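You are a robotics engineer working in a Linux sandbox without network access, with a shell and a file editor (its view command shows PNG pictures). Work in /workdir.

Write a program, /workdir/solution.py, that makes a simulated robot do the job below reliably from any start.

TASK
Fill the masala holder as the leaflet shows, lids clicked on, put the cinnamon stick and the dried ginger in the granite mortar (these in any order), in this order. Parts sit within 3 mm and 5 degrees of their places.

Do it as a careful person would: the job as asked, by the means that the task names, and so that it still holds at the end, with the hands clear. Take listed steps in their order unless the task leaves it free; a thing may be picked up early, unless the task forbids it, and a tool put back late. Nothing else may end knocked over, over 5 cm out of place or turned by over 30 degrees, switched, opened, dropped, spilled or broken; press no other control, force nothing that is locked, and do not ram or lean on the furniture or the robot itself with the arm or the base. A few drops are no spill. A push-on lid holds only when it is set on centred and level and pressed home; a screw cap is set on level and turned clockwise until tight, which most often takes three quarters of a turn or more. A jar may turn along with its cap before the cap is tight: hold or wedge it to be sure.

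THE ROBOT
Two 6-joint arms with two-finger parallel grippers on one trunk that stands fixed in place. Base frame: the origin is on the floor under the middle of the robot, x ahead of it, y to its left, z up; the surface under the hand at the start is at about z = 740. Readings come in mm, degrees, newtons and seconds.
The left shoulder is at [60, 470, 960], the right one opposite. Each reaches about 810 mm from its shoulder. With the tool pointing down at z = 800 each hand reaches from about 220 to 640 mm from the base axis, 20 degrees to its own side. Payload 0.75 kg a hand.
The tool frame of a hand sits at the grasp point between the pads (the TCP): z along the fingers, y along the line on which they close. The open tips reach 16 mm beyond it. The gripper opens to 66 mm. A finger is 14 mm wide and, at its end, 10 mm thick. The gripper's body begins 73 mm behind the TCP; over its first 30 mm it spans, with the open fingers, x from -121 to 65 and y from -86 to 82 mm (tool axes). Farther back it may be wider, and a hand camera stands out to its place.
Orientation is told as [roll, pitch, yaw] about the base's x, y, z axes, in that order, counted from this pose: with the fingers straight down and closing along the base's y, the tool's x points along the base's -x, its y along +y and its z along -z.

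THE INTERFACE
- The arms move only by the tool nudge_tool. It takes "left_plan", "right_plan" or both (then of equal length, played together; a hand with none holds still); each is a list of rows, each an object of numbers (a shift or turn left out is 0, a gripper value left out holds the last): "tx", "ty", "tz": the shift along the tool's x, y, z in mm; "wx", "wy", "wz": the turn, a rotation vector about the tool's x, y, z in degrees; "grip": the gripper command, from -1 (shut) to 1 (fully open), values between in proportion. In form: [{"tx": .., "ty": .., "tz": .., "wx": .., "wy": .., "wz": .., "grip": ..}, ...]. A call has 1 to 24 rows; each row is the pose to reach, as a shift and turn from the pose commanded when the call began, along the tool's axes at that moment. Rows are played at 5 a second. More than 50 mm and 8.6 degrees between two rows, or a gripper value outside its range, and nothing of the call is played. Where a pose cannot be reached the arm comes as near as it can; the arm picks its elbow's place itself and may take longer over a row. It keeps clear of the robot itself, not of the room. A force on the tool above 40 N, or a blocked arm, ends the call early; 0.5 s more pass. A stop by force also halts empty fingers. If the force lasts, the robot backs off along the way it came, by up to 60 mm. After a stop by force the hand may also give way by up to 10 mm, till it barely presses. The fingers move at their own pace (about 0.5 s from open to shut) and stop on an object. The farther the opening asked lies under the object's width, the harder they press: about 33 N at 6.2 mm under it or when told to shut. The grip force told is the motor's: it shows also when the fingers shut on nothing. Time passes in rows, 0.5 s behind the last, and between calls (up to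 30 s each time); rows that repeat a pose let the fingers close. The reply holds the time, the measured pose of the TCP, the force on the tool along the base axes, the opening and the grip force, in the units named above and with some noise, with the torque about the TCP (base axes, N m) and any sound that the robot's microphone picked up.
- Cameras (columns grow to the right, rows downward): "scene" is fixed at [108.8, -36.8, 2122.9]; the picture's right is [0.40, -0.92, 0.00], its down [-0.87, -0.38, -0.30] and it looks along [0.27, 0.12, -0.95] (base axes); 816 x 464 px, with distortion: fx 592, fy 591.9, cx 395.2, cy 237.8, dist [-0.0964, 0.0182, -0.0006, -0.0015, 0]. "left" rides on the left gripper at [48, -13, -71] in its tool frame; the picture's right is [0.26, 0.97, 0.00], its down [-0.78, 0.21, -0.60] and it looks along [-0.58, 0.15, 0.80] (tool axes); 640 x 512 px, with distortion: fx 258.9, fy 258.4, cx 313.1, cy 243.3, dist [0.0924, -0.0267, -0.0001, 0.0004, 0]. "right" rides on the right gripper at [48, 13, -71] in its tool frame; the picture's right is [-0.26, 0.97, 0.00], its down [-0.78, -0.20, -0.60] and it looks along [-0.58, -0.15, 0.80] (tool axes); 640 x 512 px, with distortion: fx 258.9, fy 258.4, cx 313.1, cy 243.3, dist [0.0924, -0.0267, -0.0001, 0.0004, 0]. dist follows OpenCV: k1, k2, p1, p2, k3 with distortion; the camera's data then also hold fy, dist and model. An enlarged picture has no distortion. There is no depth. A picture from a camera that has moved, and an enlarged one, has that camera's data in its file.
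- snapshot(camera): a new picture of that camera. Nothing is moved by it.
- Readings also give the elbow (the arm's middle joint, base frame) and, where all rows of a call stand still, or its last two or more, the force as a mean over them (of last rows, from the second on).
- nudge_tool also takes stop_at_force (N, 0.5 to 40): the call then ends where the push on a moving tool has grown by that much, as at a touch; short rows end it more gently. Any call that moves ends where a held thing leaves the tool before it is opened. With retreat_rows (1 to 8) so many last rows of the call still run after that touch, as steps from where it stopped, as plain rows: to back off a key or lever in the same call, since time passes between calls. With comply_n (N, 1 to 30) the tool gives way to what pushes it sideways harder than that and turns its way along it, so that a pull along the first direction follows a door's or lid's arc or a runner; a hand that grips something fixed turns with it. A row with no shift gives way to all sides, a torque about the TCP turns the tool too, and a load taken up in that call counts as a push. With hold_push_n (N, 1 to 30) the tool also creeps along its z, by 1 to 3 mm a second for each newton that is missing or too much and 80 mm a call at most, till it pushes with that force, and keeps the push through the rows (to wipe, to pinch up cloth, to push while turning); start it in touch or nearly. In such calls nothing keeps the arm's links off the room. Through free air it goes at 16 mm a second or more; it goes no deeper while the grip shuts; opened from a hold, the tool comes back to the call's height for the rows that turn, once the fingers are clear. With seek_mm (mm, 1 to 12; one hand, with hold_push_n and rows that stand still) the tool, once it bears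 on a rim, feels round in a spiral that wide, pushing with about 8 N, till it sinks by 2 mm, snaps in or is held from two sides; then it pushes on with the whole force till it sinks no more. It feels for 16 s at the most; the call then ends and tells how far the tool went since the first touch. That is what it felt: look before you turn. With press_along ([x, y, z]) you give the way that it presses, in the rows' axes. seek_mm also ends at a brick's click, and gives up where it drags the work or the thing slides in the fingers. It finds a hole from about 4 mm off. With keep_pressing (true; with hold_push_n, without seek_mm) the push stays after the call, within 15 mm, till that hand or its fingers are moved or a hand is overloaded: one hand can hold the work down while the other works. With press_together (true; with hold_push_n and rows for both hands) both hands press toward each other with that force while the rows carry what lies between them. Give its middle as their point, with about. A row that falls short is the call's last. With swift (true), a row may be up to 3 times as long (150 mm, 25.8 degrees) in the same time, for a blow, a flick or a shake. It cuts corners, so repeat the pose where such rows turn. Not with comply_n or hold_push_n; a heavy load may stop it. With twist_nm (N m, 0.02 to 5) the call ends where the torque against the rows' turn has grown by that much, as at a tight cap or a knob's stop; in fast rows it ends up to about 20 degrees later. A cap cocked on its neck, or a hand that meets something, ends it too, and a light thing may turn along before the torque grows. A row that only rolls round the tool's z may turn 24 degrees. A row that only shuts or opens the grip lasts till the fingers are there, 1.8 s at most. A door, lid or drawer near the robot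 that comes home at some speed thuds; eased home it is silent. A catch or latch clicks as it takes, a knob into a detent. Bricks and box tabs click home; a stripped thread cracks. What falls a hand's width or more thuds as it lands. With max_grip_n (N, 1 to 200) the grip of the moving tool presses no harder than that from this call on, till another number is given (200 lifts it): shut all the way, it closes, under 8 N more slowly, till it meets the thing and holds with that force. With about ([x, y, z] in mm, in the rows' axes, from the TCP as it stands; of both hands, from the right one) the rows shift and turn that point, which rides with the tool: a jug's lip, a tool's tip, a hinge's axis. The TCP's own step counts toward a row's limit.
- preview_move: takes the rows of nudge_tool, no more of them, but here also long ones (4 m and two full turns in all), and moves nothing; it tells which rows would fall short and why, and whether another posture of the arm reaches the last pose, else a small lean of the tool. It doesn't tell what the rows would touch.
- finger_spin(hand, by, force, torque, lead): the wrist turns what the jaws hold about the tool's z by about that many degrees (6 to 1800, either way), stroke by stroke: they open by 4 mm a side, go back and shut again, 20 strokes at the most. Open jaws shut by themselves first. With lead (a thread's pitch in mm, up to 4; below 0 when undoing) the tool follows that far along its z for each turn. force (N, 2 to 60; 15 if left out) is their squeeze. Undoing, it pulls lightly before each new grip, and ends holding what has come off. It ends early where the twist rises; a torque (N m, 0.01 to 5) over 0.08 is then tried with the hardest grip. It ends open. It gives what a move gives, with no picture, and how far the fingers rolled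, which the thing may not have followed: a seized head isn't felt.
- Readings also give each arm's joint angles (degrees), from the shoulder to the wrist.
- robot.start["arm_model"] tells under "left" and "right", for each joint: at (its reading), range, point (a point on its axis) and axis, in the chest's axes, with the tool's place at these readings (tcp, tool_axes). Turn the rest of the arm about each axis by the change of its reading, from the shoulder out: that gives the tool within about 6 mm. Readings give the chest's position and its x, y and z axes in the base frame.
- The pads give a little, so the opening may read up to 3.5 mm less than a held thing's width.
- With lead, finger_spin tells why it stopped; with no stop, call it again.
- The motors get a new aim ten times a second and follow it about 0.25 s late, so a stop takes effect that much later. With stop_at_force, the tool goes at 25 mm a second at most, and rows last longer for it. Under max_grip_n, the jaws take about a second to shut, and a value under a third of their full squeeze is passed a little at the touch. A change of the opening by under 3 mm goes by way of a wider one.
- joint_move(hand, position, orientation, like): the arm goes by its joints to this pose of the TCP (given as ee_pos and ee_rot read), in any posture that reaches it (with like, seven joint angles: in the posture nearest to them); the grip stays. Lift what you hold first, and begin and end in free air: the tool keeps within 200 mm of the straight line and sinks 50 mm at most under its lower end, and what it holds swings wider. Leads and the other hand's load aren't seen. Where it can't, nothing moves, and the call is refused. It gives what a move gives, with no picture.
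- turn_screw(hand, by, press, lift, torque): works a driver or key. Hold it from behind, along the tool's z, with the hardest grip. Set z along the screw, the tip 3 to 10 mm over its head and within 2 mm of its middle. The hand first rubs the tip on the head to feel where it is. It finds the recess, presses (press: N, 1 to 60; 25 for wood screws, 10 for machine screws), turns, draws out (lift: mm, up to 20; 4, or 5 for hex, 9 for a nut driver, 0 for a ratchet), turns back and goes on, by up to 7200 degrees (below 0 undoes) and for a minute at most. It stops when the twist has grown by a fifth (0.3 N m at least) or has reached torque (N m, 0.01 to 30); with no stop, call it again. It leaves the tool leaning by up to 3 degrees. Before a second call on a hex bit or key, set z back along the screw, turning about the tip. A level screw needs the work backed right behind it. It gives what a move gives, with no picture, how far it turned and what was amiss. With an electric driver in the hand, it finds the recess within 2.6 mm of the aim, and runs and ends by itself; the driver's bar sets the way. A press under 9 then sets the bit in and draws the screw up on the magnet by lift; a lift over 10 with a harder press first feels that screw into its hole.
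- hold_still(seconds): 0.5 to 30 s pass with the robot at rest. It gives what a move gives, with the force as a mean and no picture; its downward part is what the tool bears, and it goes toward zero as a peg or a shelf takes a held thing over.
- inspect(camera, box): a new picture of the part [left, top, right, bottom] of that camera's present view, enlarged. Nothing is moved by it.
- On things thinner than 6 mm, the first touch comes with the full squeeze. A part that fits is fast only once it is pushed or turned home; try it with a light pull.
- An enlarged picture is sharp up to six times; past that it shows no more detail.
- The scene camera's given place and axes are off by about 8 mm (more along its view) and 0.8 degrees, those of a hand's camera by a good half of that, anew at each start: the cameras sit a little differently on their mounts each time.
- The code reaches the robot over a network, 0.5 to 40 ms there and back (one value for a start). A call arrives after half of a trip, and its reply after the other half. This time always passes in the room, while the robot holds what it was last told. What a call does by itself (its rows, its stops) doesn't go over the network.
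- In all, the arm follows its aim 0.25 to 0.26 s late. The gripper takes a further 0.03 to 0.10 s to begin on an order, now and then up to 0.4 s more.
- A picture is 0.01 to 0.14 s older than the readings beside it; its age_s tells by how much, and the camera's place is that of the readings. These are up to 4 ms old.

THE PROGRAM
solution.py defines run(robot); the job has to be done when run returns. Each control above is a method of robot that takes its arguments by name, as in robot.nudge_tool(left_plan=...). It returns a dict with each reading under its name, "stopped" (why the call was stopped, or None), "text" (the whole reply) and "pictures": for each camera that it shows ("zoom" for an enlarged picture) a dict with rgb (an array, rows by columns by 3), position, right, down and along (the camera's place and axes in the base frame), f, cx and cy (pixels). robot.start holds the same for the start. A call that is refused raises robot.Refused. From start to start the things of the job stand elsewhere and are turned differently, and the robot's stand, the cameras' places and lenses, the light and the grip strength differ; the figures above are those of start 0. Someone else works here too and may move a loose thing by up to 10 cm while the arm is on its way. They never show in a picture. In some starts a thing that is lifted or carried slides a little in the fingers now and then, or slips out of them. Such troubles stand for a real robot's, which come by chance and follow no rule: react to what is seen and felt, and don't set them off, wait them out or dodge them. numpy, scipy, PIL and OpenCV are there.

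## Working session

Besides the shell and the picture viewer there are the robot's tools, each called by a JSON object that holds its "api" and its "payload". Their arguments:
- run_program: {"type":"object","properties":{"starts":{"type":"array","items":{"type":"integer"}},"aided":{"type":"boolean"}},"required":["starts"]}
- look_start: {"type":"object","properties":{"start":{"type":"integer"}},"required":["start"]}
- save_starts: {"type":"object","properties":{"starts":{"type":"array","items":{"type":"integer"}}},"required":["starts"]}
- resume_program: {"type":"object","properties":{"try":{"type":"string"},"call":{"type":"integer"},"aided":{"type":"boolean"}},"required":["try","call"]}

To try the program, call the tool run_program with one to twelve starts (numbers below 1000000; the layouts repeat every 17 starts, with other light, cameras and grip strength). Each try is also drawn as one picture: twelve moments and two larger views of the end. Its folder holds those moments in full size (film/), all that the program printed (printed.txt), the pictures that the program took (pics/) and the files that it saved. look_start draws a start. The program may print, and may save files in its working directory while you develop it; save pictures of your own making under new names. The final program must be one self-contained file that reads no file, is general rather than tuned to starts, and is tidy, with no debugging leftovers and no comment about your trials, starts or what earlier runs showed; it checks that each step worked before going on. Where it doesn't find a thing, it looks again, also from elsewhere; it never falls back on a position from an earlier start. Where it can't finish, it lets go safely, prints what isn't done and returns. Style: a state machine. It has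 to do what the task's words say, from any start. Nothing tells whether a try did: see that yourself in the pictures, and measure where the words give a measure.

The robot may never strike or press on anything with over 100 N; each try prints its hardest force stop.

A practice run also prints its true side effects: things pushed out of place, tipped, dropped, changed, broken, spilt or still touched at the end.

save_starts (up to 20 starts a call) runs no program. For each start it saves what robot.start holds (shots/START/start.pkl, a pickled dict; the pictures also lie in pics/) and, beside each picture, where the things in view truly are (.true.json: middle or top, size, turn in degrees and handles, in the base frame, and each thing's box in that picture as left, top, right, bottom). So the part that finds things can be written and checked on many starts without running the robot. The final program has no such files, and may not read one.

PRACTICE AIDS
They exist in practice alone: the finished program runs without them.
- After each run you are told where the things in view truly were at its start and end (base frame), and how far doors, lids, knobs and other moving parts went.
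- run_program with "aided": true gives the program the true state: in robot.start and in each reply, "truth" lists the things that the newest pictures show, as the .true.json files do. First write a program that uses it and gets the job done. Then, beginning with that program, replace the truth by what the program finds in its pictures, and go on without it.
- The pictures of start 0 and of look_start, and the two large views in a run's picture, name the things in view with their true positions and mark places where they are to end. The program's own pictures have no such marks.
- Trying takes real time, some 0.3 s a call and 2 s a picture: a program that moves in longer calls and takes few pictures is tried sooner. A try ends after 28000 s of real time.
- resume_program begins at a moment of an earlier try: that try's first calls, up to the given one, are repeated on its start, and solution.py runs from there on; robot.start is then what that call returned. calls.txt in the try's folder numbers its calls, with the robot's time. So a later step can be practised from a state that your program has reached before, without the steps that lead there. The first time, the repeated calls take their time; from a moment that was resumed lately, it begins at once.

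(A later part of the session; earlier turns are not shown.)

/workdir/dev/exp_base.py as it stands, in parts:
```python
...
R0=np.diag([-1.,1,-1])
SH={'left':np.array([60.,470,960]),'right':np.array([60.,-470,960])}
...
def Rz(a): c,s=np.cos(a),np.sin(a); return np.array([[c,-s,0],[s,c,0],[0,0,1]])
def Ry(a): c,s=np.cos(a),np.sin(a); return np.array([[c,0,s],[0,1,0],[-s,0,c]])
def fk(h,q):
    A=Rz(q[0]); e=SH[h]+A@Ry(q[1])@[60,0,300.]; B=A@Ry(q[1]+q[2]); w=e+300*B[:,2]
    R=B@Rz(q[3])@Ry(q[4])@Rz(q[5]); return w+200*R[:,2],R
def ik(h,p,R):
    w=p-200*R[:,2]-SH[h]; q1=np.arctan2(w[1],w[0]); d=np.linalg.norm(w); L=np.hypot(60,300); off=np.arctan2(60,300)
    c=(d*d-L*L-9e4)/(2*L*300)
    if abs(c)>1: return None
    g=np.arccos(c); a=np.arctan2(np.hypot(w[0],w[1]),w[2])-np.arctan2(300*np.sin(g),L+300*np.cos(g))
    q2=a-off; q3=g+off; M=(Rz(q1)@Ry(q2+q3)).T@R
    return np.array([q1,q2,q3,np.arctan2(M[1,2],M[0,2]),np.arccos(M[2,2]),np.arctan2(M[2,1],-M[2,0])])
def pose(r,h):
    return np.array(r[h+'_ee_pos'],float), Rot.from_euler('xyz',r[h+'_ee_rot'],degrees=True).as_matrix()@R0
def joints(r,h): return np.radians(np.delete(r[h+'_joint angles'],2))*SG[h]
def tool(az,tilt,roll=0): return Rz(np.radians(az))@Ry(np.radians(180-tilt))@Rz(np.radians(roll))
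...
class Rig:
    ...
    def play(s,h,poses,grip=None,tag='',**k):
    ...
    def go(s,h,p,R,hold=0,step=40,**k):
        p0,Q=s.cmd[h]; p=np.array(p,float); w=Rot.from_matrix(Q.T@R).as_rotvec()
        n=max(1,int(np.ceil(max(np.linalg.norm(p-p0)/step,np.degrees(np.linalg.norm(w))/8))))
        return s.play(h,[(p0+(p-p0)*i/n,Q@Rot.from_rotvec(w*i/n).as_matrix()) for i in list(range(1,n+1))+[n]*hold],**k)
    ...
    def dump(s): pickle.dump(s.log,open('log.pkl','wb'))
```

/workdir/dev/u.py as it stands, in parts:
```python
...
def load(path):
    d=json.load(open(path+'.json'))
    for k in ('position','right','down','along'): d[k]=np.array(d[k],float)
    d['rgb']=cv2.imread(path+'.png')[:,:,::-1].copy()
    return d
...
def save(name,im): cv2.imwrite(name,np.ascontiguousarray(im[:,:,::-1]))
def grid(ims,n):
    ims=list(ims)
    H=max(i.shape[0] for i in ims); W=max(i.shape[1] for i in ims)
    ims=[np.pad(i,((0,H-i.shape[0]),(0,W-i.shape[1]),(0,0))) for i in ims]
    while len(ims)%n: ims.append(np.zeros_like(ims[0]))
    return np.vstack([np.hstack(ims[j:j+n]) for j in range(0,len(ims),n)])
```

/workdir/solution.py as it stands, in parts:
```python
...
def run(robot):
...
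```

View /tmp/m.png

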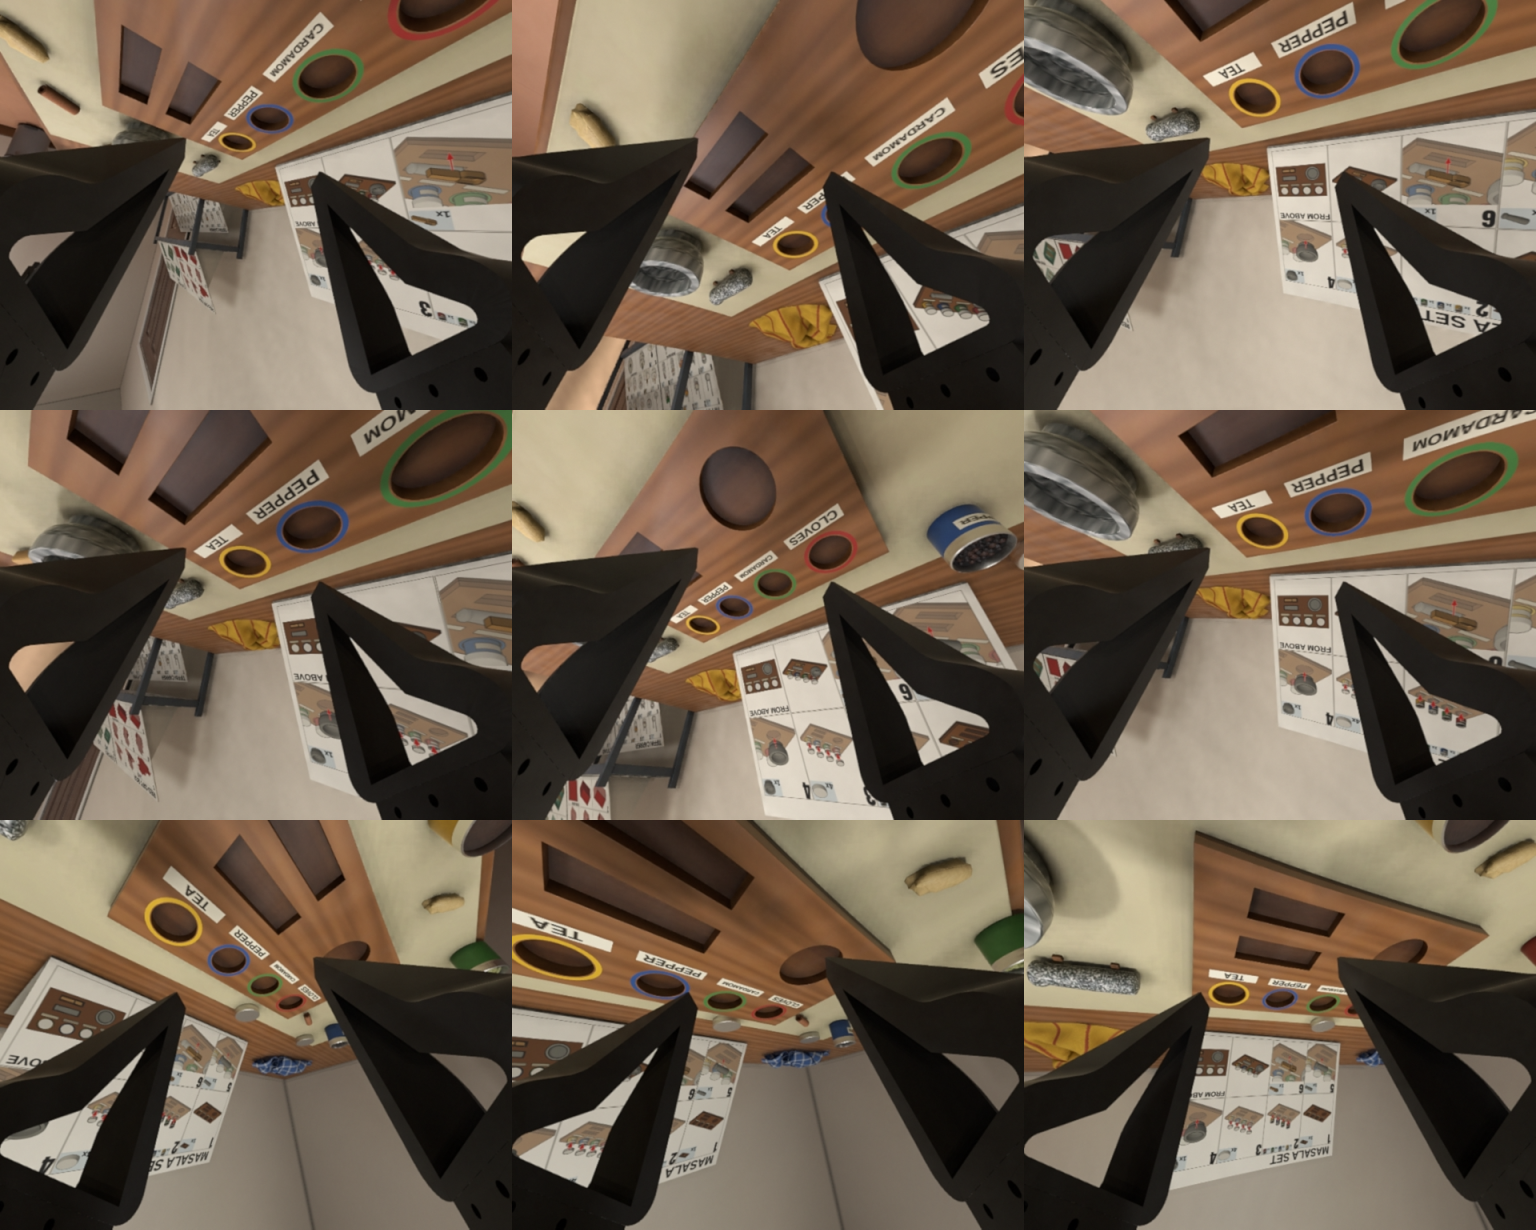

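```bash
cd /workdir
cat > dev/vis0.py <<'EOF'
import numpy as np, cv2
from scipy.spatial.transform import Rotation as Rot
def rv(v): return cv2.Rodrigues(np.asarray(v,float))[0]
class Pic:
    def __init__(s,p):
        s.rgb=p['rgb']; s.f=np.array([p['f'],p.get('fy',p['f'])]); s.c=np.array([p['cx'],p['cy']])
        s.dist=np.asarray(p['dist'],float) if p.get('dist') is not None else np.zeros(5)
        s.p=np.array(p['position'],float); M=np.stack([p['right'],p['down'],p['along']],1)
        U,_,V=np.linalg.svd(M); s.R=U@V
        s.img=cv2.GaussianBlur(s.rgb.astype(np.float32),(0,0),0.7)
    def px(s,Xc):
        z=np.maximum(Xc[...,2],1e-3); x=Xc[...,0]/z; y=Xc[...,1]/z
        k1,k2,p1,p2,_=s.dist; r2=np.minimum(x*x+y*y,2.8); f=1+k1*r2+k2*r2*r2
        return np.stack([x*f+2*p1*x*y+p2*(r2+2*x*x),y*f+p1*(r2+2*y*y)+2*p2*x*y],-1)*s.f+s.c
    def sample(s,uv,img=None):
        sh=uv.shape[:-1]; m=uv.reshape(-1,sh[-1],2).astype(np.float32)
        return cv2.remap(s.img if img is None else img,m,None,cv2.INTER_LINEAR,borderMode=cv2.BORDER_REPLICATE).reshape(*sh,-1)
    def inside(s,uv,m=4):
        H,W=s.rgb.shape[:2]; return (uv[...,0]>m)&(uv[...,0]<W-1-m)&(uv[...,1]>m)&(uv[...,1]<H-1-m)
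def circle(c,r,n):
    a=np.arange(n)*2*np.pi/n; d=np.stack([np.cos(a),np.sin(a),0*a],1)
    return np.array(c)+r*d, np.cross([0,0,1],d), -d
def rect(c,w,h,step):
    P=[];T=[];D=[]
    for d,t,a,b in (((1,0,0),(0,1,0),w,h),((-1,0,0),(0,1,0),w,h),((0,1,0),(1,0,0),h,w),((0,-1,0),(1,0,0),h,w)):
        n=max(2,int(b/step)); s=((np.arange(n)+.5)/n-.5)*(b-2)
        P.append(np.array(c)+np.array(d)*a/2+s[:,None]*np.array(t)); T.append(np.tile(t,(n,1))); D.append(-np.tile(d,(n,1)))
    return np.vstack(P),np.vstack(T),np.vstack(D)
WOOD=np.array([165,115,80.])
RING=np.array([[178,76,72],[95,148,88],[82,106,168],[232,190,75.]])
def holder_model(step=4):
    out=[]
    def add(g,col,name):
        w=np.array(col,float); w=w/np.linalg.norm(w); out.append((*g,np.tile(w,(len(g[0]),1)),np.full(len(g[0]),name)))
    for i,u in enumerate((-120,-40,40,120)):
        add(circle((u,66,0),28.6,int(180/step)),RING[i]-WOOD,i)
        add(rect((u,26,0),62,14,step),(1,1.3,1.5),4+i)
    add(circle((-85,-46,0),35.5,int(220/step)),(-1,-.6,-.3),8)
    add(rect((75.4,-22,0),101,32.5,step),(-1,-.6,-.3),9)
    add(rect((75.4,-74,0),95,29,step),(-1,-.6,-.3),10)
    return [np.concatenate(x) for x in zip(*out)]
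def normals(pic,Pc,Tc,Dc):
    uv=pic.px(Pc); t=pic.px(Pc+.2*Tc)-uv; n=np.stack([-t[...,1],t[...,0]],-1); n/=np.linalg.norm(n,axis=-1,keepdims=True)+1e-9
    d=pic.px(Pc+.2*Dc)-uv; n*=np.sign((n*d).sum(-1))[...,None]
    return uv,n
def response(pic,uv,n,W,K):
    s=np.arange(-K-1,K+2.); prof=pic.sample(uv[:,None]+s[None,:,None]*n[:,None])
    g=(prof[:,2:]-prof[:,:-2]); mean=(prof[:,2:]+prof[:,:-2]).mean(-1)/2+10
    dot=(g*W[:,None]).sum(-1); mag=np.linalg.norm(g,axis=-1)+1e-6
    cos=dot/mag
    return np.where(cos>.6,dot,0), np.where(cos>.6,dot/mean,0), prof[:,1:-1]
def coarse(pic,model,p,R,ang=7,):
    """search over camera rotations; p,R camera pose in the model frame"""
    P,T,D,W,_=model; best=(-1,None)
    K=int(np.radians(ang)*pic.f[0]*1.6)
    Pc=(P-p)@R; uv,n=normals(pic,Pc,T@R,D@R); ok=pic.inside(uv,-15)&(Pc[:,2]>20)
    Pc,uv,n,W=Pc[ok][::2],uv[ok][::2],n[ok][::2],W[ok][::2]
    g=np.arange(-ang,ang+.01,.7); H=np.radians(np.stack(np.meshgrid(g,g,g[::2]),-1).reshape(-1,3))
    Rs=Rot.from_rotvec(H).as_matrix()
    U=pic.px(np.einsum('nj,hjk->hnk',Pc,Rs))
    im=cv2.GaussianBlur(pic.img,(0,0),1.2)
    a=pic.sample(U+2.2*n,im); b=pic.sample(U-2.2*n,im)
    gr=(a-b); dot=(gr*W).sum(-1); cos=dot/(np.linalg.norm(gr,axis=-1)+3)
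    sc=(np.clip(dot/((a+b).mean(-1)/2+10)/.15,0,1)*(cos>.7)*pic.inside(U)*(np.minimum(a.max(-1),b.max(-1))>35)).sum(1)
    i=sc.argmax(); return R@Rs[i],sc[i]/max(1,len(Pc))
def refine(pic,model,p,R,Ks=(10,7,4,3,2,2),sp=8.,sr=4.):
    P,T,D,W,name=model; x=np.zeros(6); prior=1/np.r_[[sp]*3,[np.radians(sr)]*3]**2
    for K in Ks:
        f=lambda x:(P-(p+x[:3]))@(R@rv(x[3:]))
        Rc=R@rv(x[3:]); Pc=f(x); uv,n=normals(pic,Pc,T@Rc,D@Rc); ok=pic.inside(uv)&(Pc[:,2]>20)
        raw,rel,prof=response(pic,uv,n,W,K+1)
        sc=np.minimum(rel,.3)*(1+.05*rel)*np.exp(-.5*(np.arange(-K-1,K+2)/K)**2)
        pk=(raw[:,1:-1]>=raw[:,2:])&(raw[:,1:-1]>raw[:,:-2]); j=(sc[:,1:-1]*pk).argmax(1)+1; I=np.arange(len(j))
        a,b,c=raw[I,j-1],raw[I,j],raw[I,j+1]; off=j-K-1+np.clip(.5*(a-c)/(a-2*b+c-1e-9),-.5,.5)
        ok&=(rel[I,j]>.05)&pk[I,j-1]
        tgt=uv+off[:,None]*n
        for it in range(4):
            u0=pic.px(f(x)); r=((tgt-u0)*n).sum(1)
            J=np.stack([((pic.px(f(x+d))-u0)*n).sum(1)/d.sum() for d in np.diag([.01]*3+[1e-4]*3)],1)
            w=ok/(1+(r/(.25*K))**2)**2/ .5**2
            Hs=J.T@(J*w[:,None])+np.diag(prior); x=x+np.linalg.solve(Hs,J.T@(w*r)-prior*x)
    good=ok&(np.abs(r)<1)
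    return p+x[:3],R@rv(x[3:]),dict(n=good.sum(),vis=(pic.inside(uv)&(Pc[:,2]>20)).sum(),rms=np.sqrt((r[good]**2).mean()) if good.any() else 9,uv=uv,good=good,cov=np.linalg.inv(Hs),r=r,tgt=tgt,nrm=n)
EOF
cat > /tmp/a.py <<'EOF'
import sys,time; sys.path.insert(0,'/workdir/dev')
from u import *
from exp_base import *
from vis0 import *
np.set_printoptions(precision=2,suppress=True,linewidth=170)
M=holder_model(); out={}; ims=[]
for s,c in ((0,(499,66,766)),(5,(497,68,766)),(17,(499,66,766))):
    L=pickle.load(open(f'runs/004_start{s}/log.pkl','rb'))
    fs=[f for f in sorted(glob.glob(f'runs/004_start{s}/pics/*.png')) if '/000_' not in f]
    k=0; Hr=Rz(-np.pi/2); c=np.array(c,float); out[s]=[]
    for i,e in enumerate(L):
        if 'pic' not in e: continue
        f=fs[k]; k+=1
        if e['cam']=='scene': continue
        pic=Pic(load(f[:-4])); h=e['cam']; t=time.time()
        p=Hr.T@(pic.p-c); R=Hr.T@pic.R
        R1,sc=coarse(pic,M,p,R); p2,R2,inf=refine(pic,M,p,R1)
        P=Hr@p2+c; Q=Hr@R2
        tp,tR=pose(L[i-1]['r'],h)
        dR=Q@pic.R.T; tcp=P+dR@(tp-pic.p)
        if s==0 or inf['n']<120: print(s,h[0],np.degrees(joints(L[i-1]['r'],h)).round(0),inf['n'],inf['vis'],'%.2f'%inf['rms'],'dtcp',tcp-tp,'rot',Rot.from_matrix(tR.T@dR@tR).as_rotvec(degrees=True))
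        out[s].append(dict(h=h,P=P,Q=Q,pp=pic.p,pR=pic.R,r=L[i-1]['r'],cmd=L[i-1]['cmd'],inf=inf,f=f))
        im=pic.rgb.copy()
        for u,g in zip(inf['uv'],inf['good']):
            if pic.inside(u): cv2.circle(im,tuple(np.round(u).astype(int)),1,(0,255,0) if g else (255,0,255),-1)
        if k%15==2: ims.append(im)
pickle.dump(out,open('/tmp/pnp.pkl','wb'))
save('/tmp/m.png',cv2.resize(grid(ims[:6],3),None,fx=.8,fy=.8,interpolation=cv2.INTER_AREA))
EOF
time python3 /tmp/a.py
```

```text
0 l [-50.  45.  60.   1.  70.  12.] 364 410 0.22 dtcp [ 2.1  -4.46  3.7 ] rot [-0.53 -0.26  0.51]
0 l [-48.  32.  81.  14.  28. -17.] 182 182 0.16 dtcp [-1.7  -3.69  5.53] rot [ 0.11 -0.58  1.02]
0 l [-43.  41.  71.  -9.  39.  17.] 257 263 0.24 dtcp [ 0.67 -2.56  4.48] rot [-0.71 -0.4   0.69]
0 l [-35.  22.  89.  -3.  55.  20.] 405 505 0.28 dtcp [ 3.45 -3.23  5.19] rot [-0.5  -0.05  0.64]
0 l [-48.  36.  78.  10.  29. -17.] 248 248 0.16 dtcp [-0.65 -3.32  5.5 ] rot [ 0.1  -0.44  0.86]
0 l [-53.  46.  60.   6.  50. -15.] 288 290 0.22 dtcp [ 0.69 -4.01  4.68] rot [-0.19 -0.54  0.68]
0 l [-39.  22.  97.   2.  57.  -8.] 346 505 0.31 dtcp [ 3.52 -2.73  4.98] rot [-0.17 -0.22  0.82]
0 l [-38.  21.  98.  12.  46. -21.] 234 440 0.24 dtcp [ 1.64 -2.66  5.27] rot [ 0.18 -0.29  0.87]
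0 l [-42.  52.  39.   6.  70. -17.] 193 193 0.10 dtcp [ 1.52 -2.84  4.4 ] rot [-0.29 -0.87  0.67]
0 l [-44.  18. 107.  30.  20. -44.] 409 410 0.23 dtcp [-1.15 -4.23  6.19] rot [0.85 0.04 0.82]
0 l [-35.  30.  96.  39.  27. -55.] 109 109 0.10 dtcp [-1.97 -4.46  5.01] rot [ 0.97 -0.49  1.04]
0 l [-33.   4. 122. -26.  23.  39.] 459 505 0.36 dtcp [ 1.79 -0.96  5.94] rot [-0.55  0.15  0.8 ]
0 l [-34.  29.  88.  14.  43. -34.] 235 235 0.11 dtcp [ 0.87 -2.55  4.68] rot [ 0.34 -0.72  0.95]
0 l [-46.  29.  77.  -7.  51.  16.] 369 369 0.19 dtcp [ 2.15 -3.32  4.74] rot [-0.61 -0.12  0.54]
0 l [-40.  56.  34.  -9.  67.  25.] 149 149 0.16 dtcp [ 1.7  -3.13  4.51] rot [-0.75  0.01  0.44]
0 l [-41.  20. 114.  41.  19. -58.] 292 419 0.30 dtcp [-1.62 -4.21  5.63] rot [1.18 0.11 0.98]
0 l [-57.  29.  93.  12.  32. -23.] 354 408 0.28 dtcp [-0.24 -3.97  5.45] rot [ 0.15 -0.53  0.73]
0 l [-35.  22.  93.   6.  55. -50.] 249 268 0.17 dtcp [ 2.86 -0.8   3.96] rot [ 0.46 -0.34  0.86]
0 l [-36.  37.  81. -31.  26.  42.] 186 186 0.16 dtcp [ 0.15 -0.91  4.42] rot [-0.85  0.14  0.84]
0 l [-37.  28.  94.  27.  23. -33.] 143 143 0.12 dtcp [-1.69 -4.4   5.39] rot [ 0.64 -0.6   1.  ]
0 l [-43.  58.  39. -10.  57.  25.] 138 138 0.23 dtcp [ 1.08 -3.19  4.41] rot [-0.8  -0.01  0.53]
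0 l [-37.  17. 106.   2.  35.  -6.] 354 505 0.24 dtcp [ 2.   -2.58  6.04] rot [-0.04 -0.24  0.87]
0 r [ 43.  31.  73.   8.  52. -25.] 443 487 0.35 dtcp [-0.81 -6.34  2.63] rot [-2.18  1.31  2.18]
0 r [57. 38. 76. -5. 35.  5.] 433 465 0.38 dtcp [ 0.59 -7.8   1.61] rot [-1.08  1.83  2.47]
0 r [ 55.  22.  93. -14.  41.  28.] 400 505 0.36 dtcp [ 0.67 -6.58  2.12] rot [-0.52  2.14  2.29]
0 r [ 45.  50.  46.  14.  46. -22.] 172 172 0.23 dtcp [-0.2  -5.87  1.61] rot [-1.57  1.55  2.47]
0 r [45. 54. 38.  0. 85.  0.] 367 505 0.32 dtcp [-0.99 -4.99  4.35] rot [-2.    1.87  1.26]
0 r [49. 53. 51. -6. 50. 11.] 290 402 0.25 dtcp [-0.31 -6.38  0.86] rot [-1.15  1.88  2.22]
0 r [ 58.  31.  87. -21.  29.  30.] 466 489 0.37 dtcp [ 2.23 -8.34  0.9 ] rot [-0.32  1.9   2.64]
0 r [58. 46. 49.  2. 55. -0.] 318 324 0.31 dtcp [ 1.68 -9.16  3.14] rot [-1.65  1.64  2.31]
0 r [ 50.  61.  33. -19.  53.  38.] 150 150 0.11 dtcp [ 0.66 -5.87 -0.39] rot [-0.02  2.07  2.14]
0 r [52. 53. 43. -6. 61. 11.] 369 424 0.27 dtcp [ 0.24 -6.12  1.93] rot [-1.38  1.83  2.1 ]
0 r [ 52.  22. 103. -14.  26.  23.] 384 505 0.38 dtcp [ 1.25 -7.1   1.39] rot [-0.41  2.1   2.57]
0 r [ 51.  32.  80.   8.  48. -24.] 461 505 0.35 dtcp [-0.21 -8.38  2.84] rot [-1.76  1.05  2.42]
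0 r [60. 57. 36. -5. 49.  7.] 225 228 0.29 dtcp [ 1.62 -7.95  1.73] rot [-1.43  1.91  2.41]
0 r [52. 46. 54. -2. 71. 56.] 393 490 0.31 dtcp [ 1.36 -4.21  4.34] rot [0.16 2.5  1.74]
0 r [52. 36. 72. -3. 67. 63.] 228 383 0.28 dtcp [ 1.32 -3.61  4.25] rot [0.42 2.31 1.72]
0 r [ 63.  44.  58. -16.  49.  31.] 416 427 0.34 dtcp [ 1.91 -7.91  1.97] rot [-0.55  2.21  2.28]
0 r [56. 37. 67. -1. 58.  7.] 461 505 0.37 dtcp [ 0.2  -6.58  3.89] rot [-1.62  1.7   2.03]
0 r [58. 47. 48. -4. 69. 40.] 389 505 0.34 dtcp [ 0.72 -5.74  4.4 ] rot [-0.46  2.54  1.79]
0 r [43. 53. 36.  4. 76. 36.] 386 386 0.18 dtcp [-0.06 -3.89  3.09] rot [-0.54  2.23  1.68]
0 r [ 54.  53.  51. -10.  47.  16.] 350 388 0.31 dtcp [ 0.49 -7.01  0.86] rot [-0.99  2.04  2.32]
0 r [55. 49. 51. -7. 63. 24.] 420 496 0.30 dtcp [ 0.1  -5.62  2.86] rot [-1.09  2.26  1.77]
0 r [41. 52. 38. -3. 70.  5.] 314 324 0.21 dtcp [-1.47 -4.88  1.49] rot [-1.37  1.86  1.83]
5 l [-34.  29.  98.  39.  26. -55.] 117 117 0.11 dtcp [-2.36  6.68 -0.71] rot [-1.46  0.88  1.94]
real	1m43.599s
user	0m50.296s
sys	0m51.593s
```

View /tmp/m.png

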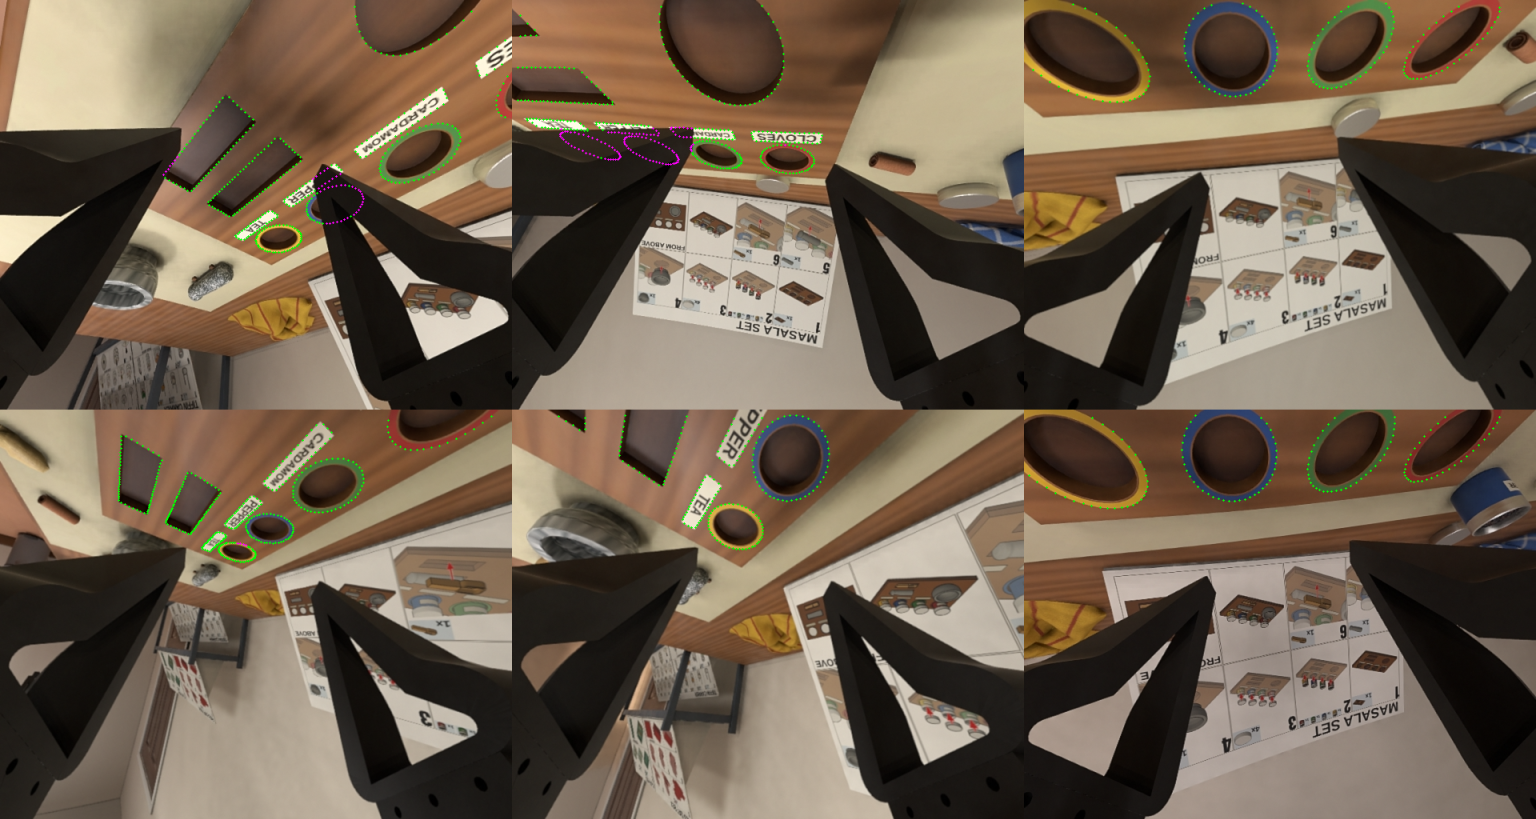

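```bash
cd /workdir; cat > /tmp/b.py <<'EOF'
import sys,time; sys.path.insert(0,'/workdir/dev')
from u import *
from exp_base import *
from vis0 import *
from scipy.optimize import least_squares
np.set_printoptions(precision=2,suppress=True,linewidth=170)
out=pickle.load(open('/tmp/pnp.pkl','rb'))
# refine holder model: per feature du,dv,size_u,size_v,dz
P,T,D,W,name=holder_model()
cen=np.array([P[name==i].mean(0) for i in range(11)])
A=np.zeros((56,56));b=np.zeros(56)
for s,c in ((0,(499,66,766)),(5,(497,68,766)),(17,(499,66,766))):
  Hr=Rz(-np.pi/2)
  for e in out[s]:
    pic=Pic(load(e['f'][:-4])); p=Hr.T@(e['P']-c); R=Hr.T@e['Q']; g=e['inf']['good']; n=e['inf']['nrm'][g]
    def F(x,y):
        Y=y[:55].reshape(11,5)[name[g]]; X=P[g].copy(); X[:,:2]+=Y[:,:2]-D[g][:,:2]*Y[:,2:4]; X[:,2]+=Y[:,4]
        return ((pic.px((X-p-x[:3])@(R@rv(x[3:])))-e['inf']['tgt'][g])*n).sum(1)+y[55]*np.where(name[g]>=8,-1,np.where(name[g]>=4,1,0))
    r=F(np.zeros(6),np.zeros(56)); Jx=np.stack([(F(d,np.zeros(56))-r)/1e-4 for d in np.eye(6)*1e-4],1); Jy=np.stack([(F(np.zeros(6),d)-r)/1e-3 for d in np.eye(56)*1e-3],1)
    Pj=Jy-Jx@np.linalg.lstsq(Jx,Jy,rcond=None)[0]; A+=Pj.T@Pj; b+=Pj.T@r
pr=np.ones(56)*.3; pr[[0,1,15,16]]=1e5; pr[[44,49,54]]=1e5
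y=-np.linalg.solve(A+np.diag(pr),b); print(y[:55].reshape(11,5),y[55])
# FK constants
X=[]
for s in out:
    for e in out[s]:
        q=joints(e['r'],e['h']); p,R=pose(e['r'],e['h']); w=p-200*R[:,2]-SH[e['h']]; el=np.array(e['r'][e['h']+'_elbow'])-SH[e['h']]
        X.append([q[1],q[1]+q[2],np.hypot(*w[:2]),w[2],np.hypot(*el[:2]),el[2],R[2,2]])
X=np.array(X)
f=lambda a:np.r_[a[0]*np.cos(X[:,0])+a[1]*np.sin(X[:,0])+a[2]*np.sin(X[:,1])+a[3]*np.cos(X[:,1])+a[4]*np.sqrt(1-X[:,6]**2)-X[:,2],-a[0]*np.sin(X[:,0])+a[1]*np.cos(X[:,0])+a[2]*np.cos(X[:,1])-a[3]*np.sin(X[:,1])+a[4]*X[:,6]-X[:,3]]
r=least_squares(f,[60,300,300,0,0]); print(r.x,r.fun.std())
EOF
python3 /tmp/b.py
cat > /tmp/c.py <<'EOF'
import sys,time; sys.path.insert(0,'/workdir/dev')
from u import *
from exp_base import *
from vis0 import *
from scipy.optimize import least_squares
np.set_printoptions(precision=2,suppress=True,linewidth=170)
out=pickle.load(open('/tmp/pnp.pkl','rb'))
def grav(h,q):
    A=Rz(q[0]); s=SH[h]; e=s+A@Ry(q[1])@[60,0,300.]; B=A@Ry(q[1]+q[2]); w=e+300*B[:,2]; C=B@Rz(q[3]); R=C@Ry(q[4])@Rz(q[5])
    ax=[A[:,2],A[:,1],A[:,1],B[:,2],C[:,1],R[:,2]]; pt=[s,s,e,w,w,w]
    ms=[((s+e)/2,1.3,1),((e+w)/2,1.0,2),(w+80*R[:,2]-10*R[:,0],.9,5)]
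    return np.array([sum(np.cross(c-pt[j],[0,0,-9.81*m])@ax[j] for c,m,k in ms if k>=j) for j in range(6)])/1000
for s in out:
  for h in SH:
    E=[e for e in out[s] if e['h']==h]
    for e in E:
        tp,tR=pose(e['r'],h); e['q']=ik(h,tp,tR); e['cp']=tR.T@(e['pp']-tp); e['cR']=tR.T@e['pR']; e['g']=grav(h,e['q']); e['lag']=ik(h,*e['cmd'])-e['q']
    dq=np.diff([E[0]['q']]+[e['q'] for e in E],axis=0)
    for mode in (0,1,2):
        def res(x,raw=False):
            o=[]
            for e,d in zip(E,dq):
                q=e['q']+np.radians(x[:6]+(mode>0)*x[15:21]*e['g']+(mode>1)*x[21:27]*np.tanh(d/.02))
                p,R=fk(h,q); P=p+R@(e['cp']+x[6:9]); Q=R@e['cR']@rv(np.radians(x[9:12]))
                Hh=Rz(np.radians(x[14])); c=np.array([500,66,766.]); Pm=Hh@(e['P']-c)+c+[x[12],x[13],0]; Qm=Hh@e['Q']
                o.append(np.r_[(P-Q@e['cR'].T@e['cp'])-(Pm-Qm@e['cR'].T@e['cp']),Rot.from_matrix((Q@e['cR'].T).T@Qm@e['cR'].T).as_rotvec(degrees=True)])
            o=np.array(o)
            if raw: return o
            return np.r_[(o/[.3,.3,.3,.1,.1,.1]).ravel(),x/np.r_[[2]*6,[3]*3,[.3]*3,.4,.4,.3,[1]*12]]
        r=least_squares(res,np.zeros(27)); x=r.x
        print(s,h[0],mode,'res',res(x,1).std(0),'off',x[:6],*(['cam',x[6:12]] if mode==0 else ['flex',x[15:21]] if mode==1 else ['bl',x[21:27]]))
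EOF
python3 /tmp/c.py
```

```text
[[ 0.    0.    0.12  0.04 -0.23]
 [ 0.04  0.    0.03  0.06 -0.14]
 [ 0.03  0.02  0.06  0.11 -0.11]
 [ 0.   -0.    0.11  0.07 -0.11]
 [ 0.02 -0.07 -0.09 -0.08 -0.06]
 [ 0.07 -0.06 -0.14 -0.17 -0.02]
 [ 0.01 -0.06 -0.15 -0.1   0.09]
 [-0.05 -0.06 -0.15 -0.13  0.09]
 [ 0.09 -0.13  0.03 -0.16  0.  ]
 [-0.41 -0.17  0.19  0.13 -0.  ]
 [-0.49  0.11  0.16  0.12  0.  ]] -0.3548337812618769
[ 59.54 299.94 299.99  -0.02  -0.26] 0.25012222549081115
0 l 0 res [0.34 0.38 0.42 0.14 0.17 0.1 ] off [-0.47  0.26 -0.11  0.77 -1.04 -0.01] cam [-3.16  1.92 -5.28  0.53  0.02 -0.01]
0 l 1 res [0.34 0.29 0.39 0.14 0.17 0.09] off [-0.45  0.18 -0.08  0.76 -0.86 -0.02] flex [-0.    0.01 -0.01 -0.49 -0.7   0.06]
0 l 2 res [0.32 0.27 0.37 0.14 0.16 0.09] off [-0.45  0.15 -0.2   0.72 -0.76  0.01] bl [ 0.01 -0.   -0.03 -0.04 -0.07 -0.05]
0 r 0 res [0.45 0.55 0.73 0.17 0.13 0.12] off [-0.92 -0.08 -0.08  1.49  1.5   0.98] cam [ 0.28  2.08 -4.14  0.54  0.22  0.19]
0 r 1 res [0.42 0.53 0.65 0.15 0.15 0.12] off [-0.95 -0.38  0.85  1.44  1.73  1.03] flex [ 0.    0.04 -0.25 -0.27 -0.63 -0.21]
0 r 2 res [0.42 0.49 0.65 0.14 0.14 0.1 ] off [-0.95 -0.44  1.03  1.43  1.78  1.06] bl [-0.01 -0.01 -0.03 -0.07 -0.03 -0.09]
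5 l 0 res [0.39 0.4  0.38 0.15 0.21 0.1 ] off [ 0.56  0.74 -0.95 -1.17  1.79  3.06] cam [ 2.54 -0.31 -6.56 -0.12  0.07  0.13]
5 l 1 res [0.41 0.32 0.38 0.16 0.19 0.07] off [ 0.56  0.88 -0.75 -1.16  1.99  3.05] flex [ 0.    0.   -0.09 -0.77 -0.68  0.09]
5 l 2 res [0.39 0.3  0.36 0.16 0.19 0.06] off [ 0.56  0.85 -0.91 -1.18  2.08  3.06] bl [-0.   -0.   -0.01 -0.04 -0.06 -0.04]
5 r 0 res [0.44 0.39 0.89 0.18 0.13 0.1 ] off [-0.61 -0.13 -0.06  1.24  0.52  1.75] cam [-1.64 -2.39 -2.45  0.13  0.09  0.12]
5 r 1 res [0.44 0.36 0.84 0.15 0.13 0.1 ] off [-0.64 -0.38  0.54  1.19  0.8   1.78] flex [ 0.    0.03 -0.16  0.06 -0.77 -0.07]
5 r 2 res [0.44 0.34 0.84 0.15 0.13 0.09] off [-0.64 -0.42  0.66  1.19  0.8   1.78] bl [-0.01 -0.01 -0.02 -0.04 -0.   -0.04]
17 l 0 res [0.36 0.43 0.47 0.14 0.19 0.09] off [-0.5   0.18  0.02  0.73 -1.1  -0.34] cam [ 0.75 -3.24 -6.18  0.05  0.18  0.17]
17 l 1 res [0.35 0.33 0.43 0.15 0.17 0.07] off [-0.49  0.08  0.33  0.73 -0.89 -0.37] flex [-0.    0.02 -0.09 -0.52 -0.72  0.12]
17 l 2 res [0.34 0.29 0.42 0.15 0.18 0.07] off [-0.49  0.13  0.06  0.7  -0.82 -0.34] bl [ 0.01  0.02  0.01 -0.03 -0.04 -0.05]
17 r 0 res [0.45 0.41 0.68 0.15 0.13 0.08] off [-0.86 -0.1  -0.06  1.48  1.56  0.71] cam [ 3.61 -2.96 -3.41  0.17 -0.04  0.08]
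17 r 1 res [0.41 0.39 0.64 0.13 0.14 0.08] off [-0.88 -0.34  1.    1.43  1.75  0.77] flex [ 0.    0.04 -0.29 -0.35 -0.5  -0.01]
17 r 2 res [0.41 0.38 0.63 0.14 0.14 0.08] off [-0.88 -0.33  0.88  1.42  1.78  0.79] bl [-0.01 -0.    0.01 -0.03 -0.01 -0.03]
```

```bash
cd /workdir
sed -i 's/\[60,0,300.\]/[59.5,0,300.]/; s/w+200\*R/w+199.75*R/; s/p-200\*R\[:,2\]-SH\[h\]; q1/p-199.75*R[:,2]-SH[h]; q1/; s/np.hypot(60,300)/np.hypot(59.5,300)/; s/np.arctan2(60,300)/np.arctan2(59.5,300)/' dev/exp_base.py
cat dev/exp_base.py - > solution.py <<'EOF'
def run(robot):
    np.set_printoptions(precision=2,suppress=True,linewidth=170)
    g=Rig(robot); h='left'
    g.go('right',[300,-450,1050],R0)
    p=np.array([560,120,880.]); R=tool(-35,25); q0=ik(h,p,R)
    def show(tag):
        q=ik(h,*pose(g.r,h)); qc=ik(h,*g.cmd[h])
        print('%-8s'%tag,g.r['time_s'],'cmd',np.degrees(qc-q0),'act',np.degrees(q-q0),'dp',pose(g.r,h)[0]-p,'F',g.r[h+'_wrist_force'],g.r[h+'_moment'])
    def still(s):
        g.r=robot.hold_still(seconds=s); g.log.append(dict(h=h,tag='still',cmd=g.cmd[h],r={a:b for a,b in g.r.items() if a not in('text','pictures')})); show('still')
    def J(*ds,tag=''):
        g.play(h,[fk(h,q0+np.radians(d)) for d in ds],tag=tag); show(tag)
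    g.go(h,p,R); show('go')
    for s in (.5,.5,1,2,4): still(s)
    one=np.ones(6)
    for a in list(np.arange(.25,3.1,.25))+list(np.arange(2.75,-3.1,-.25))+list(np.arange(-2.75,.1,.25)):
        J(one*a*[1,1,-1,1,1,1],tag='ramp')
    for s in (1,2): still(s)
    for k in range(3):
        J(one*4*(-1)**k,tag='away')
        J(*[one*2.4*(1-i/12)*(-1)**(i//2) for i in range(12)],one*0,tag='dither'); still(1)
    for k in range(3):
        J(one*4*(-1)**k,tag='away')
        J(*[one*3*(1-i/20)*(-1)**(i) for i in range(20)],one*0,tag='dither2'); still(1)
    g.dump()
EOF
```

```text
(no output)
```

{"api": "run_program", "payload": {"starts": [0,6]}}

```text
start 0: the program crashed; ended at 54 s after 58 calls; force stops 0; side effects: none; picture: runs/005_start0/film.png
truly, at the start (base frame, mm): teak masala holder middle [499.0, 66.0, 756.0], turned -90.0 degrees; clove tin middle [389.0, 362.0, 772.0], turned -88.0 degrees; cardamom tin middle [310.0, 316.0, 772.0], turned 137.0 degrees; pepper tin middle [567.0, 404.0, 772.0], turned -119.0 degrees; tea leaf tin middle [318.0, 58.0, 772.0], turned -107.0 degrees; granite mortar middle [452.0, -243.0, 773.0], turned 107.0 degrees; granite pestle middle [571.0, -214.0, 760.0], turned -90.0 degrees; wooden scoop middle [321.0, -157.0, 755.0], turned -95.0 degrees; steel tin lid middle [654.0, 162.0, 753.0], turned 120.0 degrees; steel tin lid middle [444.0, 501.0, 751.0], turned -99.0 degrees; steel tin lid middle [652.0, 403.0, 753.0], turned 110.0 degrees; steel tin lid middle [558.0, 564.0, 747.0], turned -8.0 degrees; cinnamon stick middle [584.0, 295.0, 754.0], turned 70.0 degrees; dried ginger middle [335.0, 166.0, 754.0], turned -42.0 degrees; cream work board middle [484.0, 66.0, 745.0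], turned -90.0 degrees
truly, at the end (base frame, mm): teak masala holder middle [499.0, 66.0, 756.0], turned -90.0 degrees; clove tin middle [389.0, 362.0, 772.0], turned -88.0 degrees; cardamom tin middle [310.0, 316.0, 772.0], turned 137.0 degrees; pepper tin middle [567.0, 404.0, 772.0], turned -119.0 degrees; tea leaf tin middle [318.0, 58.0, 772.0], turned -107.0 degrees; granite mortar middle [452.0, -243.0, 773.0], turned 107.0 degrees; granite pestle middle [571.0, -214.0, 760.0], turned -90.0 degrees; wooden scoop middle [321.0, -157.0, 755.0], turned -95.0 degrees; steel tin lid middle [654.0, 162.0, 753.0], turned 120.0 degrees; steel tin lid middle [444.0, 501.0, 751.0], turned -99.0 degrees; steel tin lid middle [652.0, 403.0, 753.0], turned 110.0 degrees; steel tin lid middle [558.0, 564.0, 747.0], turned -8.0 degrees; cinnamon stick middle [584.0, 295.0, 754.0], turned 70.0 degrees; dried ginger middle [335.0, 166.0, 754.0], turned -42.0 degrees; cream work board middle [484.0, 66.0, 745.0], turned -90.0 degrees; leaflet middle [842.0, 73.0, 873.0], turned -96.0 degrees
7  -2.3] F [-1.6, 0.9, -1.2] [-0.08, -0.07, 0.03]
ramp     45.2 cmd [-1.75 -1.75  1.75 -1.75 -1.75 -1.75] act [-1.79 -0.87  2.26 -1.65 -1.98 -1.82] dp [-16.3 -16.8  -2.4] F [0.0, -1.1, -0.8] [0.03, -0.04, 0.02]
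ramp     45.9 cmd [-1.5 -1.5  1.5 -1.5 -1.5 -1.5] act [-1.67 -0.81  1.84 -1.29 -1.4  -1.8 ] dp [-14.9 -15.1  -1.2] F [-3.3, 1.8, -0.9] [-0.08, -0.05, -0.01]
ramp     46.6 cmd [-1.25 -1.25  1.25 -1.25 -1.25 -1.25] act [-1.51 -0.81  1.71 -0.88 -1.36 -1.84] dp [-12.9 -13.2  -0.5] F [-1.1, 1.7, 0.4] [-0.06, -0.04, 0.03]
ramp     47.3 cmd [-1. -1.  1. -1. -1. -1.] act [-1.13 -0.83  1.12 -0.8  -0.62 -1.38] dp [-10.  -10.2   2.5] F [-4.4, 2.7, -1.0] [-0.07, -0.03, 0.05]
ramp     48.1 cmd [-0.75 -0.75  0.75 -0.75 -0.75 -0.75] act [-0.87 -0.77  0.75 -0.8  -0.3  -0.97] dp [-7.8 -8.3  3.8] F [-3.3, 3.0, 0.8] [-0.05, -0.05, 0.05]
ramp     48.9 cmd [-0.5 -0.5  0.5 -0.5 -0.5 -0.5] act [-0.59 -0.84  0.86 -0.61 -0.44 -0.75] dp [-5.8 -5.5  4. ] F [-2.4, 0.9, 0.3] [-0.03, 0.05, 0.01]
ramp     49.6 cmd [-0.25 -0.25  0.25 -0.25 -0.25 -0.25] act [-0.37 -0.6   0.57 -0.31 -0.17 -0.58] dp [-3.8 -3.1  3. ] F [-4.1, 1.4, -0.6] [-0.08, -0.05, 0.05]
ramp     50.3 cmd [-0.  0.  0.  0.  0. -0.] act [-0.17 -0.35  0.46  0.19 -0.01 -0.64] dp [-2.1 -0.1  0.8] F [-5.7, 2.0, -0.9] [-0.07, -0.06, 0.04]
still    51.8 cmd [-0.  0.  0.  0.  0. -0.] act [-0.14 -0.34  0.41  0.17 -0.07 -0.6 ] dp [-1.6 -0.1  1.1] F [-4.6, 2.6, -0.5] [-0.07, -0.08, 0.01]
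still    54.3 cmd [-0.  0.  0.  0.  0. -0.] act [-0.1  -0.26  0.19  0.15  0.06 -0.55] dp [-1.  -0.1  1.4] F [-3.8, 1.7, 0.0] [-0.05, -0.04, -0.01]
Traceback (most recent call last):
  File "solution.py", line 66, in run
    J(one*4*(-1)**k,tag='away')
    ~^^^^^^^^^^^^^^^^^^^^^^^^^^
  File "solution.py", line 58, in J
    g.play(h,[fk(h,q0+np.radians(d)) for d in ds],tag=tag); show(tag)
    ~~~~~~^^^^^^^^^^^^^^^^^^^^^^^^^^^^^^^^^^^^^^^^^^^^^^^^
  File "solution.py", line 33, in play
    s.r=s.robot.nudge_tool(**{h+'_plan':rows},**k)
        ~~~~~~~~~~~~~~~~~~^^^^^^^^^^^^^^^^^^^^^^^^
Refused: row 1 steps farther than a row can; nothing moved

start 6: the program crashed; ended at 54 s after 58 calls; force stops 0; side effects: none; picture: runs/005_start6/film.png
truly, at the start (base frame, mm): teak masala holder middle [547.0, 18.0, 756.0], turned -90.0 degrees; clove tin middle [366.0, 191.0, 772.0], turned -140.0 degrees; cardamom tin middle [554.0, 423.0, 772.0], turned 83.0 degrees; pepper tin middle [479.0, 374.0, 772.0], turned 61.0 degrees; tea leaf tin middle [763.0, 362.0, 766.0], turned 40.0 degrees; granite mortar middle [495.0, -351.0, 773.0], turned -81.0 degrees; granite pestle middle [620.0, -262.0, 760.0], turned -90.0 degrees; wooden scoop middle [521.0, -241.0, 755.0], turned 135.0 degrees; steel tin lid middle [701.0, 469.0, 747.0], turned -23.0 degrees; steel tin lid middle [545.0, 268.0, 753.0], turned -163.0 degrees; steel tin lid middle [654.0, 360.0, 753.0], turned -33.0 degrees; steel tin lid middle [735.0, 227.0, 751.0], turned -151.0 degrees; cinnamon stick middle [404.0, 30.0, 754.0], turned 88.0 degrees; dried ginger middle [391.0, -77.0, 754.0], turned -102.0 degrees; cream work board middle [532.0, 18.0, 745.0], turned -90.0 degrees
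truly, at the end (base frame, mm): teak masala holder middle [547.0, 18.0, 756.0], turned -90.0 degrees; clove tin middle [366.0, 191.0, 772.0], turned -140.0 degrees; cardamom tin middle [554.0, 423.0, 772.0], turned 83.0 degrees; pepper tin middle [479.0, 374.0, 772.0], turned 61.0 degrees; tea leaf tin middle [763.0, 362.0, 766.0], turned 40.0 degrees; granite mortar middle [495.0, -351.0, 773.0], turned -81.0 degrees; granite pestle middle [620.0, -262.0, 760.0], turned -90.0 degrees; wooden scoop middle [521.0, -241.0, 755.0], turned 135.0 degrees; steel tin lid middle [701.0, 469.0, 747.0], turned -23.0 degrees; steel tin lid middle [545.0, 268.0, 753.0], turned -163.0 degrees; steel tin lid middle [654.0, 360.0, 753.0], turned -33.0 degrees; steel tin lid middle [735.0, 227.0, 751.0], turned -151.0 degrees; cinnamon stick middle [404.0, 30.0, 754.0], turned 88.0 degrees; dried ginger middle [391.0, -77.0, 754.0], turned -102.0 degrees; cream work board middle [532.0, 18.0, 745.0], turned -90.0 degrees; leaflet middle [916.0, 13.0, 873.0], turned -90.0 degrees
 dp [-18.7 -20.8   2.6] F [-1.4, 1.6, -0.8] [-0.03, -0.05, -0.02]
ramp     44.4 cmd [-1.75 -1.75  1.75 -1.75 -1.75 -1.75] act [-1.73 -1.39  1.99 -2.34 -1.59 -1.29] dp [-16.3 -18.2   4.4] F [0.0, -0.4, 0.0] [0.0, 0.07, 0.0]
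ramp     45.2 cmd [-1.5 -1.5  1.5 -1.5 -1.5 -1.5] act [-1.54 -1.31  1.64 -2.04 -1.12 -1.34] dp [-14.6 -16.    5. ] F [-2.8, 2.6, -0.9] [-0.09, -0.04, 0.01]
ramp     45.9 cmd [-1.25 -1.25  1.25 -1.25 -1.25 -1.25] act [-1.31 -1.37  1.55 -2.15 -1.15 -0.87] dp [-12.8 -14.6   6.3] F [-2.6, 0.8, 0.5] [-0.06, 0.01, 0.03]
ramp     46.6 cmd [-1. -1.  1. -1. -1. -1.] act [-1.19 -1.34  0.88 -1.34 -0.48 -0.97] dp [-10.1 -12.6   9.3] F [-4.2, 2.7, 0.2] [-0.1, -0.04, 0.01]
ramp     47.5 cmd [-0.75 -0.75  0.75 -0.75 -0.75 -0.75] act [-0.77 -1.26  0.7  -1.38 -0.36 -0.48] dp [-7.2 -9.3  9.5] F [-4.1, 2.4, 0.0] [0.03, 0.01, 0.0]
ramp     48.2 cmd [-0.5 -0.5  0.5 -0.5 -0.5 -0.5] act [-0.62 -1.19  0.79 -1.33 -0.53 -0.37] dp [-6.2 -7.9  8.3] F [-1.8, 1.3, 0.8] [0.06, 0.1, 0.02]
ramp     49.0 cmd [-0.25 -0.25  0.25 -0.25 -0.25 -0.25] act [-0.34 -0.7   0.45 -1.22 -0.16 -0.02] dp [-4.4 -5.1  4.8] F [-3.5, 2.7, 0.0] [-0.08, -0.05, 0.03]
ramp     49.7 cmd [-0.  0.  0.  0.  0. -0.] act [-0.06 -0.33 -0.3  -0.94  0.62  0.21] dp [-1.9 -2.5  4.5] F [-4.0, 3.4, -0.1] [-0.05, -0.02, -0.02]
still    51.2 cmd [-0.  0.  0.  0.  0. -0.] act [-0.06 -0.25 -0.35 -0.81  0.6   0.12] dp [-1.5 -2.3  4.1] F [-3.2, 2.2, 0.6] [-0.03, 0.01, 0.06]
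still    53.7 cmd [-0.  0.  0.  0.  0. -0.] act [-0.03 -0.18 -0.47 -0.82  0.65  0.15] dp [-1.1 -2.3  4. ] F [-2.8, 1.7, -0.2] [0.03, 0.01, -0.02]
Traceback (most recent call last):
  File "solution.py", line 66, in run
    J(one*4*(-1)**k,tag='away')
    ~^^^^^^^^^^^^^^^^^^^^^^^^^^
  File "solution.py", line 58, in J
    g.play(h,[fk(h,q0+np.radians(d)) for d in ds],tag=tag); show(tag)
    ~~~~~~^^^^^^^^^^^^^^^^^^^^^^^^^^^^^^^^^^^^^^^^^^^^^^^^
  File "solution.py", line 33, in play
    s.r=s.robot.nudge_tool(**{h+'_plan':rows},**k)
        ~~~~~~~~~~~~~~~~~~^^^^^^^^^^^^^^^^^^^^^^^^
Refused: row 1 steps farther than a row can; nothing moved
```

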